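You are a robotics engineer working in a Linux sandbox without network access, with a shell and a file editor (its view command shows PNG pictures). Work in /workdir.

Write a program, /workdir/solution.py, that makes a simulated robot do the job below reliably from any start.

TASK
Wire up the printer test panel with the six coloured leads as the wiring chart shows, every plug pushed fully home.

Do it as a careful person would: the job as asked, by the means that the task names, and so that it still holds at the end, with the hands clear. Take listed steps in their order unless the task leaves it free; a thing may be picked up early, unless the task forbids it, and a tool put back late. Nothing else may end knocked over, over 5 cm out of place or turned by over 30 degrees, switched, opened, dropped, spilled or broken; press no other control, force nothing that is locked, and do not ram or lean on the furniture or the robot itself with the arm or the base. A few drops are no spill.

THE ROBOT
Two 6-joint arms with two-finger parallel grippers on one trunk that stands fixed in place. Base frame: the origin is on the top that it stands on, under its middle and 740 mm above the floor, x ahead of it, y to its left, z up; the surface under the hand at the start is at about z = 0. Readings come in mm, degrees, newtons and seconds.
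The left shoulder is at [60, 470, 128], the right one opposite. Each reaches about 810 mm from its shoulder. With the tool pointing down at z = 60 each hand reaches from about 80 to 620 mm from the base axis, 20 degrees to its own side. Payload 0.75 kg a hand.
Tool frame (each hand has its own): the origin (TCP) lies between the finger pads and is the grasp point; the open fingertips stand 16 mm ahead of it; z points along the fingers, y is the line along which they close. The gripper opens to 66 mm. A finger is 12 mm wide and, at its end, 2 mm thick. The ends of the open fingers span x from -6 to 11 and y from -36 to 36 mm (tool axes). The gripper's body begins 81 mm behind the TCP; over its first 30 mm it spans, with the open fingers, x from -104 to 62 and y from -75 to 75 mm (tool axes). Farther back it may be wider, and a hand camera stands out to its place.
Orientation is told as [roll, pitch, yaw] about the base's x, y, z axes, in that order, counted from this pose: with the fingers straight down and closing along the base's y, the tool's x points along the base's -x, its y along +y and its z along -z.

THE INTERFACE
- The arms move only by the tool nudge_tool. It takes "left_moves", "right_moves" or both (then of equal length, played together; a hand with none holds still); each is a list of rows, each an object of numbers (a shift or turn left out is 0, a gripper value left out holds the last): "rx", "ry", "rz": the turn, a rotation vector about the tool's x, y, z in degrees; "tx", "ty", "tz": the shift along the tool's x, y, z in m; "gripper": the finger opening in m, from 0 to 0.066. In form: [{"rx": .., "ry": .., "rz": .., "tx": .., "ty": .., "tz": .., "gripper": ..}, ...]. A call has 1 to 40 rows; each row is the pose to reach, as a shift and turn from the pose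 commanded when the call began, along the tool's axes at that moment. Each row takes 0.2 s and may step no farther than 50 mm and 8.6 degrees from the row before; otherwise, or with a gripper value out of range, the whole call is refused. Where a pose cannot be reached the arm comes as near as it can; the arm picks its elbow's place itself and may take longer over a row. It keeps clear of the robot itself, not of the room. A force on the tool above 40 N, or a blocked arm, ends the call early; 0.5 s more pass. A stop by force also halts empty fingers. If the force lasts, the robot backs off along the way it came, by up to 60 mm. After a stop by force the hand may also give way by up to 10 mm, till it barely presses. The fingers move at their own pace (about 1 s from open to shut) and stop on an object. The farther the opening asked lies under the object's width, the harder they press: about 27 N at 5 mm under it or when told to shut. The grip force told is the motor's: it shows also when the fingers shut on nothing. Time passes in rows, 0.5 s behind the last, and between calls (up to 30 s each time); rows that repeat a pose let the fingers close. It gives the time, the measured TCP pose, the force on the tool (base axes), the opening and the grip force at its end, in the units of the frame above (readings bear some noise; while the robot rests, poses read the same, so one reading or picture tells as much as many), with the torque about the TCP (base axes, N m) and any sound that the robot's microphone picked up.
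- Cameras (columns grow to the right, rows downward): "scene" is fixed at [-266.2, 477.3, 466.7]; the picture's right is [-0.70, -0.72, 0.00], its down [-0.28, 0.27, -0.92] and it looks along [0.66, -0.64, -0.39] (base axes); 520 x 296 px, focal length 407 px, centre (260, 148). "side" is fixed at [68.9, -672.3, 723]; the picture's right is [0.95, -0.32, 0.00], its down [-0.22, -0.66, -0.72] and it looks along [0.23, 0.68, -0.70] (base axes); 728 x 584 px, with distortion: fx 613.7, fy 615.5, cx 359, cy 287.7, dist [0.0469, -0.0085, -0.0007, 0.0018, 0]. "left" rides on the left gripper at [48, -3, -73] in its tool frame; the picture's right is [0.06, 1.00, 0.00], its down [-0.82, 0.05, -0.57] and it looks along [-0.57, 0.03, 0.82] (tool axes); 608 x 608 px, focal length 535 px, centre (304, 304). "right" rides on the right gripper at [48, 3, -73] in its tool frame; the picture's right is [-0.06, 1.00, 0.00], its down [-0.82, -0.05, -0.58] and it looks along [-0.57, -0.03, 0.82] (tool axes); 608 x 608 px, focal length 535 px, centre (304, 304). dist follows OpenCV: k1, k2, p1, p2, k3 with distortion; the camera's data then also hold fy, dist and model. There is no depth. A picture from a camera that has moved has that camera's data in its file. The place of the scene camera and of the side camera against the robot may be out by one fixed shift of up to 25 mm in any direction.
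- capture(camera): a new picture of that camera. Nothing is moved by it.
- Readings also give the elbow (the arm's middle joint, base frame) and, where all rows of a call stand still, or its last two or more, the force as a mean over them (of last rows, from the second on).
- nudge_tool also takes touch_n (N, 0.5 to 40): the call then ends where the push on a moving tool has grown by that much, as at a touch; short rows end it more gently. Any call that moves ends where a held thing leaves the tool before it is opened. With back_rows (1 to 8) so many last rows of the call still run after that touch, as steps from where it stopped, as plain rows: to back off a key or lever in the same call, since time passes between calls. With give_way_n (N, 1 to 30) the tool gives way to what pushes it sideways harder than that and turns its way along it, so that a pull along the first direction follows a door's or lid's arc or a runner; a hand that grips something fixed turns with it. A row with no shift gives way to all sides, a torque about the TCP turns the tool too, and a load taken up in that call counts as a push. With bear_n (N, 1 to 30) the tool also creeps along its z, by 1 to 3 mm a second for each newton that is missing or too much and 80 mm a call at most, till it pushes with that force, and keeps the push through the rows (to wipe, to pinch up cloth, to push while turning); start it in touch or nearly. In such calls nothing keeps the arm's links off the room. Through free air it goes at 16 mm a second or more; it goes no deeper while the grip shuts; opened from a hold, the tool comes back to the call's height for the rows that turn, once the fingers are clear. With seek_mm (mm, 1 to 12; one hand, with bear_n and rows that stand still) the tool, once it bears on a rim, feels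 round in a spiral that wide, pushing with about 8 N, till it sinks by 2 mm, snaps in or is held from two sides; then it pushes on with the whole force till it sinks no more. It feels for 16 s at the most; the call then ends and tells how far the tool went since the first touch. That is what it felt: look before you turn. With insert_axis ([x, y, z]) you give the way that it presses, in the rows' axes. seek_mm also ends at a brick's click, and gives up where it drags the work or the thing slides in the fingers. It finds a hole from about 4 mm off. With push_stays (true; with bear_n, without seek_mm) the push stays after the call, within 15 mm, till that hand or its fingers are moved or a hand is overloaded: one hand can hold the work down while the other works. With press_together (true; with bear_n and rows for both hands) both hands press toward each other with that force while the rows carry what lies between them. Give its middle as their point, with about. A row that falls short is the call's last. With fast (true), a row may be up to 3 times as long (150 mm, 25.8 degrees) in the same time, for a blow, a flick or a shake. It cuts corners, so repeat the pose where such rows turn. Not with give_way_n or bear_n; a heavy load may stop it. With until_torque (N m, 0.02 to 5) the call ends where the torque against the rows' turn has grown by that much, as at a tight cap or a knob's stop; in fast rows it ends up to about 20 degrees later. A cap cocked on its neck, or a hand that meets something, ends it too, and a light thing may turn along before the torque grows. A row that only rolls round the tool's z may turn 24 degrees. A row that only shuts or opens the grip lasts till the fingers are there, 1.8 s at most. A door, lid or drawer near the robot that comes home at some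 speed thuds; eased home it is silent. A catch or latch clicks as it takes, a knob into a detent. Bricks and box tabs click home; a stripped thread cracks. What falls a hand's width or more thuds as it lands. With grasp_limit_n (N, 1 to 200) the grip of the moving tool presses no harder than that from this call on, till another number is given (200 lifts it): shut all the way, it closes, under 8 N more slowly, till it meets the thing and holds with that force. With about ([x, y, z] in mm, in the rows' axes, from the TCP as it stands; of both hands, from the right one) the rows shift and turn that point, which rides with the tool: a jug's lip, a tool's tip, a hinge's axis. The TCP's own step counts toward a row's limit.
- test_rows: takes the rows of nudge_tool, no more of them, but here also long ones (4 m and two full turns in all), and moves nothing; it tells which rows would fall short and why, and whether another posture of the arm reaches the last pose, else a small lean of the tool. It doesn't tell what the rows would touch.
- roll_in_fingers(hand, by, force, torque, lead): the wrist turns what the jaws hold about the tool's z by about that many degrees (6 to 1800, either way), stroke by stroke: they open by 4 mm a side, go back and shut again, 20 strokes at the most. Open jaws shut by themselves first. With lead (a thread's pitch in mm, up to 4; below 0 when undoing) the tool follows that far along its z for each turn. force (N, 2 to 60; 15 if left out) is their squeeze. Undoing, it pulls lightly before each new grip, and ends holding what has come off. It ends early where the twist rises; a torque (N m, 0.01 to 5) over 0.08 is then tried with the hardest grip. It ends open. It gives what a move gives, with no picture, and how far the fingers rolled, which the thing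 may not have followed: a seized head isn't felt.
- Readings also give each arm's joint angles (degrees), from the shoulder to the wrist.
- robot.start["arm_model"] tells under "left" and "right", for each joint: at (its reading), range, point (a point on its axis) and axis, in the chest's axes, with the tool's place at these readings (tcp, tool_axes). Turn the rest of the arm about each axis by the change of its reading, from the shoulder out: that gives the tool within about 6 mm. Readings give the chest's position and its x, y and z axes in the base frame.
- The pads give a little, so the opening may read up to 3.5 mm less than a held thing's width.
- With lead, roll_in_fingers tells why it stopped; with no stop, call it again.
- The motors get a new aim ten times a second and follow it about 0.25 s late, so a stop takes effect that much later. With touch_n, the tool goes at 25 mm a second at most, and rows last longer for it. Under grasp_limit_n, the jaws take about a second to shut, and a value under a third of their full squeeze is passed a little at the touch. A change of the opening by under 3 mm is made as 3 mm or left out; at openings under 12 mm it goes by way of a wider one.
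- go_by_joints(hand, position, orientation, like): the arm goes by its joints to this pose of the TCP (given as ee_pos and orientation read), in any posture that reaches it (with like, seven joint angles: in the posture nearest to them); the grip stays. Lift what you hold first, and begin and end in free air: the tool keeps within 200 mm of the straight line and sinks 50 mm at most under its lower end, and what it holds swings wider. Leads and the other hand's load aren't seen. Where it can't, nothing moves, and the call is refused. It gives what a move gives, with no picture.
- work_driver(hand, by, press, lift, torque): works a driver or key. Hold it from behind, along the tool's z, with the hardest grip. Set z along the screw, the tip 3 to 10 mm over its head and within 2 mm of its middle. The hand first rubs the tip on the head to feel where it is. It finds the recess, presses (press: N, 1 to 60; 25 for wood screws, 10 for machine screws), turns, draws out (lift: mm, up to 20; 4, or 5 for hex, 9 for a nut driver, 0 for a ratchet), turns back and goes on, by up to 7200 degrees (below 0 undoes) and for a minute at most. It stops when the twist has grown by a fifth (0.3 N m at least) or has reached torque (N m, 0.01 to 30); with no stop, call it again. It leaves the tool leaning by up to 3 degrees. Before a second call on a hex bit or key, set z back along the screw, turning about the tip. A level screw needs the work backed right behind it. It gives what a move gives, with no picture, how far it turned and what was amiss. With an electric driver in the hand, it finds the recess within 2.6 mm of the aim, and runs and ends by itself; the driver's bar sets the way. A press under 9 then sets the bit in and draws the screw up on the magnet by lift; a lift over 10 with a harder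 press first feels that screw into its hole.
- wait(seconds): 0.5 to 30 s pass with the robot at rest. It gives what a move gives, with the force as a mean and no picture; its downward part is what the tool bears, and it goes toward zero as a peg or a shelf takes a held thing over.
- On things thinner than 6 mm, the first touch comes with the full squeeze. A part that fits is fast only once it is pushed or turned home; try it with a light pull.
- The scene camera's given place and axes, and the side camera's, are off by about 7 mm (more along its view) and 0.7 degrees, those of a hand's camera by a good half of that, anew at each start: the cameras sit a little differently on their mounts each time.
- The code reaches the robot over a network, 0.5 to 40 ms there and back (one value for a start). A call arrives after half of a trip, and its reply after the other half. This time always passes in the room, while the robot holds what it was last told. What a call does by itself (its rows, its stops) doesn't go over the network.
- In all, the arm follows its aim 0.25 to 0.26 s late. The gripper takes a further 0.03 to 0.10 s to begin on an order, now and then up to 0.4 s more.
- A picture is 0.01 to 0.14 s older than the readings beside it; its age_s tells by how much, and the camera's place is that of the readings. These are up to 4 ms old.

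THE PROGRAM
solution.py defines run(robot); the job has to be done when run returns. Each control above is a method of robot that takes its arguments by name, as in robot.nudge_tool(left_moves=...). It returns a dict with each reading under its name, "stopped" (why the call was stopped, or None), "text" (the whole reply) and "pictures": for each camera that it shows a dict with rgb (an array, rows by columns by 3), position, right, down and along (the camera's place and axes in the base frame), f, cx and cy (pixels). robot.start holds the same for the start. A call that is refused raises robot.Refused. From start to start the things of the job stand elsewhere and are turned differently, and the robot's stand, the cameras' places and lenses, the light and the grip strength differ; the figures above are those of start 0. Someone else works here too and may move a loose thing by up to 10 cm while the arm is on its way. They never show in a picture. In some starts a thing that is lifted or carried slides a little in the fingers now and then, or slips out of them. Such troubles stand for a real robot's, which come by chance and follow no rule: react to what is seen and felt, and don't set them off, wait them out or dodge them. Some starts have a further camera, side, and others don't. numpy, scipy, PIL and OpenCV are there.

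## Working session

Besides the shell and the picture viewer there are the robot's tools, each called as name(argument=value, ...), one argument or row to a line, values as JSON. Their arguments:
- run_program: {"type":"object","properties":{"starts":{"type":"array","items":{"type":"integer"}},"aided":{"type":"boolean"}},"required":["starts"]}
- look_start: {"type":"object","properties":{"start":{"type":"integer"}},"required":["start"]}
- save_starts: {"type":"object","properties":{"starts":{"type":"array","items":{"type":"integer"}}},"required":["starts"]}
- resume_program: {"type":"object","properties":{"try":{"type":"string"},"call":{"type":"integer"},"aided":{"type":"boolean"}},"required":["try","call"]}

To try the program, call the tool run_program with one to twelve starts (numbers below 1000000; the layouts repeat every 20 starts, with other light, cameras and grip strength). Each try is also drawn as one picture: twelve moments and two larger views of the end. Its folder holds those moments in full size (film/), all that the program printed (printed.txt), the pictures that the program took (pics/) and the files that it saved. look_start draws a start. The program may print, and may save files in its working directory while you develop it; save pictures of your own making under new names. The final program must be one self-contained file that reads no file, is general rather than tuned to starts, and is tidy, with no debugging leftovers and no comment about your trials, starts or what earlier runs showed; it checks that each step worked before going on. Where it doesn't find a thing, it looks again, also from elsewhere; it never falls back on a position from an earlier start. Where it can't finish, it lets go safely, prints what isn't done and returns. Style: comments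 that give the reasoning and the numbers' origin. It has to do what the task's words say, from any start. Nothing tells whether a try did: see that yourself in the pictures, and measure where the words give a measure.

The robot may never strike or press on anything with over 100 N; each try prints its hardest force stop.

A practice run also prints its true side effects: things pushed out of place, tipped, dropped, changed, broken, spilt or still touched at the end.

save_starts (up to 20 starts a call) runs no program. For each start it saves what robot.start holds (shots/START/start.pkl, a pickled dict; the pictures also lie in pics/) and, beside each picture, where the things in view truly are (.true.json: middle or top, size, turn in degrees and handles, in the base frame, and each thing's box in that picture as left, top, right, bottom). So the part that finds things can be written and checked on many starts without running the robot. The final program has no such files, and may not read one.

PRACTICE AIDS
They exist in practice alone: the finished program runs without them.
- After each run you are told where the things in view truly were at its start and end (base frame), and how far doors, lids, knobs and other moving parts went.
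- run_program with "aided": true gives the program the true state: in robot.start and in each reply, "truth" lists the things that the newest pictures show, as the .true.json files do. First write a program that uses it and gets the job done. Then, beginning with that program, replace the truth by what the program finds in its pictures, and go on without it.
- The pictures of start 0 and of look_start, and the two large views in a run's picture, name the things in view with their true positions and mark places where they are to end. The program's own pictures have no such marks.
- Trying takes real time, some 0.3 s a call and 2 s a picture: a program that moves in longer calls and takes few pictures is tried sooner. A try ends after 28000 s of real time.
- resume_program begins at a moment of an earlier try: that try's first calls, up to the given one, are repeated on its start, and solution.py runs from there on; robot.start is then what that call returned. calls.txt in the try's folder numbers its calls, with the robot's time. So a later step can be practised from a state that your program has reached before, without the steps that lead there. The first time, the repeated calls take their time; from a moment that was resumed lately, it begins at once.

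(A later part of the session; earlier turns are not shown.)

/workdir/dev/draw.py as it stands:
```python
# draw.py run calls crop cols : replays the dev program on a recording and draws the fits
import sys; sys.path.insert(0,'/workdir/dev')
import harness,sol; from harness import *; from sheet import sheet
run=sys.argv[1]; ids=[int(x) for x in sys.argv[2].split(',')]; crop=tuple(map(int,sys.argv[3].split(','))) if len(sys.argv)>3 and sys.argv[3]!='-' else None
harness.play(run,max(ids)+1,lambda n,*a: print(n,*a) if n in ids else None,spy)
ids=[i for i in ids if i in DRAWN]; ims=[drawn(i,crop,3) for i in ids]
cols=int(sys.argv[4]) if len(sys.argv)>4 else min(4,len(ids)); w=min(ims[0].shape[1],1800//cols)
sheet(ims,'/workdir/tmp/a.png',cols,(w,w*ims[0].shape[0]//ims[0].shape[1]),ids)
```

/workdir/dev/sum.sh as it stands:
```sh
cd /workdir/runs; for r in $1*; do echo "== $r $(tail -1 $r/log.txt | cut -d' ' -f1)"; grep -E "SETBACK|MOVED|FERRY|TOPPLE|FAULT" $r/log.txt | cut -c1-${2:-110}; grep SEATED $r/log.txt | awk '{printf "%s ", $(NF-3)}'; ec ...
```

View /workdir/tmp/a.png

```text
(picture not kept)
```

```bash
cd /workdir; sed -n '/^22[0-9] /,$p' runs/017_start14/log.txt | cut -c1-150 | head -50; python3 dev/aims.py 017_start14 232 262 | cut -c1-330
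```

```text
225   sight right 332 0.95 surprise 0.5
225 SEATED control box Z 7.2 79 1.0 147.0
228   sight left 226 1.0 surprise 0.7
228 PLUG device X red [-55.7 213.6   4.9   0.3  -0.3  29.8] 1
228   entry [((8, 24), 0.03), ((4, 24), 0.032), ((12, 24), 0.036)] 0.122
228   ease left [-25.   0.] 144
230   sight left 207 1.0 surprise 0.6
230   close 65 [-55.3 214.1   4.   -0.9  -0.4  29.3] 92 1.0 tool [-22.9  -1.   65.1]
232   sight left 138 0.95 surprise 1.1
232   close 13 [-55.9 213.8   4.5  -0.2   0.8  29.5] 144 1.0 tool [ 8.2 -0.7 13.7]
234   down [ 0.3  0.2 -0.4  0.2 -0.1 -0.2]
236   held [ 0.7 -0.2  1.  -0.3  1.4 -0.2] 122 0.95 14.8
236 FAULT device X edge
242 SETBACK device X the left hand does not get where it should
243 SETBACK device X the left arm was stopped: stopped in row 6 (left hand): the force on the tool passed its limit at 47 N (the readings are from aft
249 SETBACK device X the left hand does not get where it should
251 SETBACK device X the left hand does not get where it should
253 SETBACK device X the left hand does not get where it should
255 SETBACK device Z the left hand does not get where it should
257 SETBACK device Z the left hand does not get where it should
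259 SETBACK device Z the left hand does not get where it should
261 SETBACK device Z the left hand does not get where it should
263 SETBACK device Z the left hand does not get where it should
265 SETBACK control box FAN the left hand does not get where it should
267 SETBACK control box FAN the left hand does not get where it should
269 SETBACK control box FAN the left hand does not get where it should
271 SETBACK control box FAN the left hand does not get where it should
273 SETBACK control box FAN the left hand does not get where it should
275 SETBACK device FAN the left hand does not get where it should
277 SETBACK device FAN the left hand does not get where it should
279 SETBACK device FAN the left hand does not get where it should
281 SETBACK device FAN the left hand does not get where it should
283 SETBACK device FAN the left hand does not get where it should
285 SETBACK control box STOP the left hand does not get where it should
287 SETBACK control box STOP the left hand does not get where it should
289 SETBACK control box STOP the left hand does not get where it should
233 l 6 [363.1 149.   33.5] off [-0.4  3.5 -5.4] q [ 57.1  25.8  95.5 -26.7  63.3 103.6] dq [-0.1  0.5  0.4 -0.3  0.   0.4] F [-0.3 -0.5  0.7] []
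234 l 5 [356.2 144.   33.2] off [-2.1 -2.3 -2. ] q [ 58.3  26.1  95.1 -26.6  64.3 104.6] dq [ 0.3  0.4 -0.3  0.1  0.1  0.5] F [-0.6  2.   0.5] []
235 l 1 [355.3 143.3  32.7] off [-1.2 -1.6 -1.5] q [ 58.5  26.2  95.1 -26.7  64.3 105.5] dq [ 0.1  0.3 -0.3  0.2  0.1 -0.4] F [-1.   1.2  0.2] []
237 l 11 [313.2 146.7 101. ] off [-3.7 -0.2  2.4] q [ 63.    9.2 106.9 -27.5  58.6  80.9] dq [ 0.3 -0.8  0.7  0.2 -0.4 -0.5] F [ 1.3 -1.9 -1.2] []
238 l 15 [324.  157.7  68.1] off [-1.7  2.2 -7.5] q [ 41.3  17.  148.9 -19.5 -65.5  91.9] dq [-0.2  1.   0.2 -0.2 -0.2 -0.3] F [-2.8  5.9  9.5] []
239 l 1 [324.2 158.   68.2] off [-1.9  1.9 -7.6] q [ 41.3  17.1 148.9 -19.4 -65.8  91.9] dq [-0.2  0.9  0.2 -0.3  0.1 -0.3] F [-1.4  1.9  8.1] []
240 l 1 [324.3 158.7  68.6] off [-2.   1.2 -8. ] q [ 41.3  17.2 149.  -19.2 -66.1  91.9] dq [-0.2  0.8  0.1 -0.5  0.4 -0.3] F [-2.5  5.5  9.5] []
241 l 23 [324.3 153.3 108.4] off [-121.7  -76.2   29.4] q [ 49.8  -5.2 136.6 -17.4  -2.7  84.7] dq [  18.5    0.6  -16.6 -155.8  -28.    90.3] F [-0.2  0.1 -2.6] ["left hand out of reach, approached as far as the arm can: row 7 (row 7: the arm can't take that pose from this posture; short by 4.0 mm and 2.0 degrees)"]
242 l 12 [291.8 224.2  17.7] off [ 22.3 -72.9  93.3] q [ 64.3   5.  149.9  67.4 -33.7  95.5] dq [-13.1 -11.4 -12.3 -76.3  31.1 -18.9] F [1.1 0.8 8. ] []
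243 l 10 [269.  178.1  19.8] off [23.  44.3 -1.1] q [ 74.1   9.  139.3  94.9 -37.5 110.2] dq [ -9.7  -4.   10.4 -27.7   3.7 -14.6] F [ 1.1 -1.1  1.4] ['stopped in row 6 (left hand): the force on the tool passed its limit at 47 N (the readings are from after the stop); the commanded pose is now the measured one']
244 l 1 [269.2 178.8  19.6] off [-0.3 -2.3  1.2] q [ 74.1   8.9 139.5  94.5 -37.5 109.6] dq [ 0.1  0.1 -0.3  0.1 -0.1  0.8] F [ 0.3 -0.7  0.4] []
245 l 1 [270.2 177.4  23.7] off [-1.3 -0.9 -2.9] q [ 74.1   8.4 139.5  94.  -37.7 109.6] dq [ 0.1  0.6 -0.3  0.6  0.1  0.8] F [ 0.1 -0.4  4.4] []
246 l 7 [260.8 177.2  63.6] off [-1.2 -5.8  6. ] q [ 76.2   0.5 138.4 105.9 -40.5  95.4] dq [ 0.3 -0.6 -0.5 -0.2  0.1  0.7] F [ 0.1 -0.7 -1.7] []
247 GO left [260.8 177.2  63.6] [260.6 177.6  62.8] None stops so far: 1, the hardest at 47 N
248 GO right [ 281.3 -315.9  203.7] [ 281.  -316.   202.5] None stops so far: 1, the hardest at 47 N
249 l 31 [324.8 395.  206.9] off [ 2.5 -2.2  6.6] q [  19.2  -17.4  112.5  175.3  -82.4 -157.8] dq [-1.1 -0.2 -1.2 -0.3 -0.3 -2.1] F [-1.7  0.5 -0.9] []
250 GO left [324.8 395.  206.9] [324.6 394.9 205.4] None stops so far: 1, the hardest at 47 N
251 l 9 [323.7 394.3 210.2] off [2.7 1.4 8.3] q [  19.3  -17.8  112.1  175.4  -82.9 -157.7] dq [-1.7 -0.8 -0.8 -0.4  0.2 -2.2] F [-0.9 -0.4 -1.1] []
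252 GO left [323.7 394.3 210.2] [323.9 394.2 209.2] None stops so far: 1, the hardest at 47 N
253 l 9 [324.  393.9 210.8] off [2.4 1.8 7.7] q [  19.5  -18.   112.3  175.3  -82.5 -157.6] dq [-1.9 -0.6 -1.  -0.3 -0.2 -2.3] F [ 1.4 -0.6 -0.4] []
254 GO left [324.  393.9 210.8] [323.5 393.8 209.6] None stops so far: 1, the hardest at 47 N
255 l 9 [324.4 394.9 210.5] off [2.  0.8 8. ] q [  19.2  -17.9  112.2  175.4  -82.6 -157.9] dq [-1.6 -0.7 -0.9 -0.4 -0.1 -2. ] F [-0.7 -0.1 -0.9] []
256 GO left [324.4 394.9 210.5] [324.2 394.8 209.3] None stops so far: 1, the hardest at 47 N
257 l 9 [324.1 393.8 210.2] off [2.3 1.9 8.3] q [  19.4  -17.9  112.3  175.3  -82.5 -157.7] dq [-1.8 -0.7 -1.  -0.3 -0.2 -2.2] F [ 0.6 -0.9  0.2] []
258 GO left [324.1 393.8 210.2] [323.8 393.6 208.8] None stops so far: 1, the hardest at 47 N
259 l 9 [323.8 394.7 210.1] off [2.6 1.  8.4] q [  19.3  -18.   112.4  175.4  -82.5 -158. ] dq [-1.7 -0.6 -1.1 -0.4 -0.2 -1.9] F [ 0.8 -1.2 -1. ] []
260 GO left [323.8 394.7 210.1] [323.5 394.8 208.7] None stops so far: 1, the hardest at 47 N
261 l 9 [322.9 393.2 209.7] off [3.5 2.5 8.8] q [  19.6  -18.1  112.5  175.4  -82.5 -157.7] dq [-2.  -0.5 -1.2 -0.4 -0.2 -2.2] F [-0.1 -0.5 -1.3] []
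262 GO left [322.9 393.2 209.7] [322.3 393.3 208.6] None stops so far: 1, the hardest at 47 N
```

```bash
cd /workdir; bash dev/sum.sh 017_start9 100 | head -20; bash dev/sum.sh 017_start12 100 | grep -v "not go home" | head -34; python3 dev/aims.py 017_start9 233 250 | cut -c1-250; python3 dev/aims.py 017_start12 188 202 | cut -c1-250;  python3 dev/aims.py 017_start12 347 351 | cut -c1-250
```

```text
== 017_start9 716
167 FERRY [-150.   18.    5.    0.    0.    0.]
234 FAULT device X edge
236 SETBACK device X the left hand does not get where it should
239 SETBACK device X the left hand does not get where it should
242 SETBACK device X the left hand does not get where it should
245 SETBACK device X the left hand does not get where it should
249 SETBACK device X the left hand does not get where it should
269 FAULT device Z socket
277 SETBACK device Z the blue plug is not well in the fingers
380 FAULT device FAN turn
391 SETBACK device FAN the white plug is not well in the fingers
7.3 7.9 7.6 7.6 7.6 7.4 7.1 7.3 7.2 7.6 7.8 7.6 7.2 7.8 7.3 7.0 7.2 6.7 7.0 7.1 7.6 7.6 7.7 7.5 7.2 7.7 7.2 6.9 7.2 6.7 6.9 7.3 7.6 7.5 7.7 
== 017_start12 932
43 FAULT control box Y turn
54 SETBACK control box Y the green plug is not well in the fingers
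113 FAULT device Y turn
124 SETBACK device Y the green plug is not well in the fingers
187 FAULT control box X turn
190 SETBACK control box X the left hand does not get where it should
201 SETBACK control box X the left hand does not get where it should
239 FAULT control box X weak
279 FERRY [-150.   26.    5.    0.    0.    0.]
349 FAULT device X edge
350 SETBACK device X the left hand does not get where it should
373 SETBACK device X the panel is not seen where it was
377 MOVED [400.6 -50.5  11.9  -0.    0.2   0.5]
437 FAULT device X weak
712 FAULT device Z way
718 SETBACK device Z the blue plug is not well in the fingers
775 FAULT control box FAN socket
783 SETBACK control box FAN the white plug is not well in the fingers
885 FAULT control box STOP turn
896 SETBACK control box STOP the orange plug is not well in the fingers
902 SETBACK control box STOP the panel is not seen where it was
905 SETBACK control box STOP the panel is not seen where it was
908 SETBACK control box STOP the panel is not seen where it was
911 SETBACK control box STOP the panel is not seen where it was
914 SETBACK control box E the panel is not seen where it was
917 SETBACK control box E the panel is not seen where it was
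920 SETBACK control box E the panel is not seen where it was
923 SETBACK control box E the panel is not seen where it was
926 SETBACK control box E the panel is not seen where it was
929 SETBACK device STOP the panel is not seen where it was
932 SETBACK device STOP the panel is not seen where it was
7.2 7.7 1.2 7.0 7.1 4.8 5.1 5.2 5.2 5.3 5.3 5.2 5.3 5.3 7.5 7.2 7.1 
233 l 1 [365.3 141.7  34. ] off [-2.1 -1.7  5.6] q [ 58.2  26.6  94.6 -29.   63.3 106.5] dq [ 0.4 -0.8  0.2 -0.1  0.1  0.2] F [ 1.4 -1.9  0.5] ['head pan, tilt: [-7.2, 58.8]']
235 l 11 [321.3 144.3 102. ] off [-3.3 -0.2  3.1] q [ 62.4   8.8 107.8 -29.4  55.6  80.5] dq [ 0.3 -0.7  0.3  0.5 -0.1 -1.1] F [ 3.1 -2.8 -0.2] ['head pan, tilt: [-7.2, 58.8]']
236 l 16 [319.6 146.   86.8] off [  2.9   9.6 -12.8] q [ 50.3  -1.5 133.7  37.7   3.4  25. ] dq [ -12.6   20.6   14.   114.4   67.4 -110.2] F [ 2.  -0.3  0.4] ["left hand out of reach, approached as far as the arm can: row 8 (row 8: the arm can't tak
237 GO left [319.6 146.   86.8] [319.2 146.5  84.7] None head pan, tilt: [-7.2, 58.8]
239 l 13 [318.7 147.9  81.7] off [ 44.5  -3.9 -45.6] q [ 50.3  -1.  133.9  33.8   3.5  29.3] dq [  8.   27.3 -39.2 -62.6  60.7  76.6] F [0.  0.8 0. ] ["left hand out of reach, approached as far as the arm can: row 1 (row 1: the arm can't take that po
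240 GO left [318.7 147.9  81.7] [318.4 149.   79.4] None head pan, tilt: [-7.2, 58.8]
242 l 13 [318.4 149.1  78.4] off [ 44.8  -5.1 -42.3] q [ 50.3  -0.7 133.9  28.6   3.7  34.6] dq [  8.   27.  -39.2 -57.4  60.5  71.3] F [0.2 0.1 0. ] ["left hand out of reach, approached as far as the arm can: row 1 (row 1: the arm can't take that po
243 GO left [318.4 149.1  78.4] [317.8 150.1  75.9] None head pan, tilt: [-7.2, 58.8]
245 l 13 [317.7 152.8  72.4] off [ 45.5  -8.8 -36.3] q [ 50.3  -0.2 134.   16.6   4.3  46.8] dq [  8.   26.5 -39.3 -45.4  59.9  59.1] F [0.7 0.7 0.8] ["left hand out of reach, approached as far as the arm can: row 1 (row 1: the arm can't take that po
246 l 11 [318.7 151.7  73.9] off [-12.9   0.7  15.7] q [ 50.4  -0.3 134.   16.8   3.8  46.6] dq [  2.6  -3.7   0.8 -30.7   2.7  32.3] F [ 1.3 -0.3  1. ] ["left hand out of reach, approached as far as the arm can: row 1 (row 1: the arm can't take that
247 GO left [318.7 151.7  73.9] [318.5 152.6  71.9] None head pan, tilt: [-7.2, 58.8]
249 l 13 [317.8 156.3  67.8] off [ 45.4 -12.3 -31.7] q [ 50.3   0.1 134.1   7.4   4.9  56.1] dq [  8.   26.2 -39.4 -36.2  59.3  49.8] F [-0.8  1.4 -0.3] ["left hand out of reach, approached as far as the arm can: row 1 (row 1: the arm can't take that
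250 l 11 [318.3 153.5  70.4] off [-13.4   1.4  19.2] q [ 50.4   0.1 134.1  13.2   4.   50.1] dq [  2.6  -4.5   0.4 -25.5   4.3  27.2] F [-0.1 -0.6  1.1] ["left hand out of reach, approached as far as the arm can: row 1 (row 1: the arm can't take that
188 l 5 [337.4  78.9  73.4] off [-1.4 -4.  11.2] q [ 63.1  21.6  93.7 -25.2  55.9  77.6] dq [ 0.3 -1.1 -0.4  0.3  0.1 -0.7] F [ 0.8 -0.1 -2.4] []
190 l 18 [289.2  90.2  73.7] off [-37.9 -19.1   0.2] q [ 61.9  39.5  63.8  -7.  102.2 167.4] dq [ 4.1 -0.2  0.1  3.3  0.   0.1] F [10.6 10.3 -3.5] []
191 l 6 [289.7  94.2  84.9] off [-16.1  -6.4  13.2] q [ 61.9  37.7  64.8  -7.5 102.5 168.7] dq [ 1.8 -1.5 -0.2  1.   1.2 -0.2] F [ 8.6 -4.1 -5.1] []
192 GO left [289.7  94.2  84.9] [289.5  94.9  81. ] None chest axes: [[1.0, 0.0, 0.0], [0.0, 1.0, 0.0], [0.0, 0.0, 1.0]]
194 l 22 [341.2  86.2  31.2] off [1.9 0.  0.5] q [ 62.3  25.7  95.8 -26.6  52.1  79.2] dq [-0.2 -0.1  0.2 -0.4 -0.7  0.5] F [-3.5  0.6  7.8] []
195 l 4 [341.5  86.   30.7] off [-1.7 -3.2 -5.9] q [ 62.5  25.6  96.3 -27.5  51.4  79.8] dq [ 0.2  0.7  0.1 -0.  -1.1  0.7] F [-3.7  5.9 15.2] []
196 l 1 [341.6  85.8  30.7] off [ 1.4 -4.7  2.9] q [ 62.5  25.6  96.4 -27.7  51.2  80.1] dq [-0.1 -0.1 -0.5  0.3 -0.7  0.1] F [-3.8  4.8  9.2] []
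197 l 1 [341.8  85.   29.9] off [ 1.2 -3.9  3.7] q [ 62.5  25.7  96.4 -27.7  51.   80.1] dq [-0.1 -0.2 -0.5  0.3 -0.5  0.1] F [-2.   2.8  2.9] []
198 l 7 [331.5  84.7  61.7] off [ 0.2 -7.6 19.6] q [ 63.5  22.1  95.4 -25.6  55.6  78.5] dq [ 0.4 -1.7 -1.2  0.2  0.4 -0.5] F [ 0.4  0.4 -1.7] []
199 l 8 [258.4  78.3 179.5] off [ 3.9 -1.6  8.4] q [58.6 20.4 72.2 10.1 93.8 59.7] dq [-0.4 -0.3 -1.3  0.2  0.4 -0.5] F [-1.7  3.2 -0.8] []
201 l 9 [309.2  72.6  84.8] off [-0.1 -3.8  6.4] q [ 67.4  27.   82.4 -23.7  74.9  98.4] dq [ 0.4 -0.4 -0.4 -0.5 -0.1  0.6] F [-0.3  1.4  0.6] []
202 GO left [309.2  72.6  84.8] [308.7  73.1  81.1] None chest axes: [[1.0, 0.0, 0.0], [0.0, 1.0, 0.0], [0.0, 0.0, 1.0]]
347 l 6 [336.8 130.3  31.2] off [3.7 0.1 4.2] q [ 61.3  25.3  96.8 -26.6  62.3 106.2] dq [-0.4 -0.3 -0.4 -0.2  0.1  0.4] F [0.1 0.1 0.2] []
348 l 1 [337.1 130.9  30.5] off [ 3.4 -0.5  4.9] q [ 61.2  25.4  96.8 -26.7  62.4 106.2] dq [-0.3 -0.4 -0.4 -0.1 -0.   0.4] F [-1.   0.2  2.3] []
350 l 11 [312.2 139.   91.2] off [-11.1  -5.7  16.7] q [ 63.3  10.1 107.7 -27.7  55.4  80.1] dq [ 1.7 -2.5  0.2  0.4  0.6 -0.7] F [ 11.6 -10.3  -9.2] []
351 GO left [312.2 139.   91.2] [313.3 139.7  88. ] None chest axes: [[1.0, 0.0, 0.0], [0.0, 1.0, 0.0], [0.0, 0.0, 1.0]]
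```

```bash
cd /workdir; tail -22 runs/017_start12/log.txt | cut -c1-120; python3 dev/draw.py 017_start12 902,906 - 2
```

```text
911 SETBACK control box STOP the panel is not seen where it was
912   sight left 142 0.99 surprise 3.7
914   sight right 52 0.24 surprise 1.5
914 SETBACK control box E the panel is not seen where it was
915   sight left 143 0.99 surprise 3.5
917   sight right 49 0.23 surprise 1.4
917 SETBACK control box E the panel is not seen where it was
918   sight left 142 0.99 surprise 3.5
920   sight right 52 0.24 surprise 1.2
920 SETBACK control box E the panel is not seen where it was
921   sight left 140 0.97 surprise 3.4
923   sight right 49 0.23 surprise 1.5
923 SETBACK control box E the panel is not seen where it was
924   sight left 140 0.97 surprise 3.1
926   sight right 53 0.25 surprise 1.6
926 SETBACK control box E the panel is not seen where it was
927   sight left 140 0.97 surprise 3.0
929   sight right 42 0.22 surprise 1.2
929 SETBACK device STOP the panel is not seen where it was
930   sight left 141 0.98 surprise 2.8
932   sight right 42 0.23 surprise 1.4
932 SETBACK device STOP the panel is not seen where it was
Chart: X red, Y green, Z blue, E yellow, FAN white, STOP orange
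control box Y: the green plug is not well in the fingers
device Y: the green plug is not well in the fingers
control box X: the left hand does not get where it should
control box X: the left hand does not get where it should
device X: the left hand does not get where it should
device X: the panel is not seen where it was
device X: the plug does not go home
device X: the plug does not go home
device X: the plug does not go home
device Z: the blue plug is not well in the fingers
control box FAN: the white plug is not well in the fingers
control box STOP: the orange plug is not well in the fingers
902   sight right 70 0.31 surprise 1.3
control box STOP: the panel is not seen where it was
902 SETBACK control box STOP the panel is not seen where it was
control box STOP: the panel is not seen where it was
906   sight left 141 0.98 surprise 4.2
CUT OFF by the harness
```

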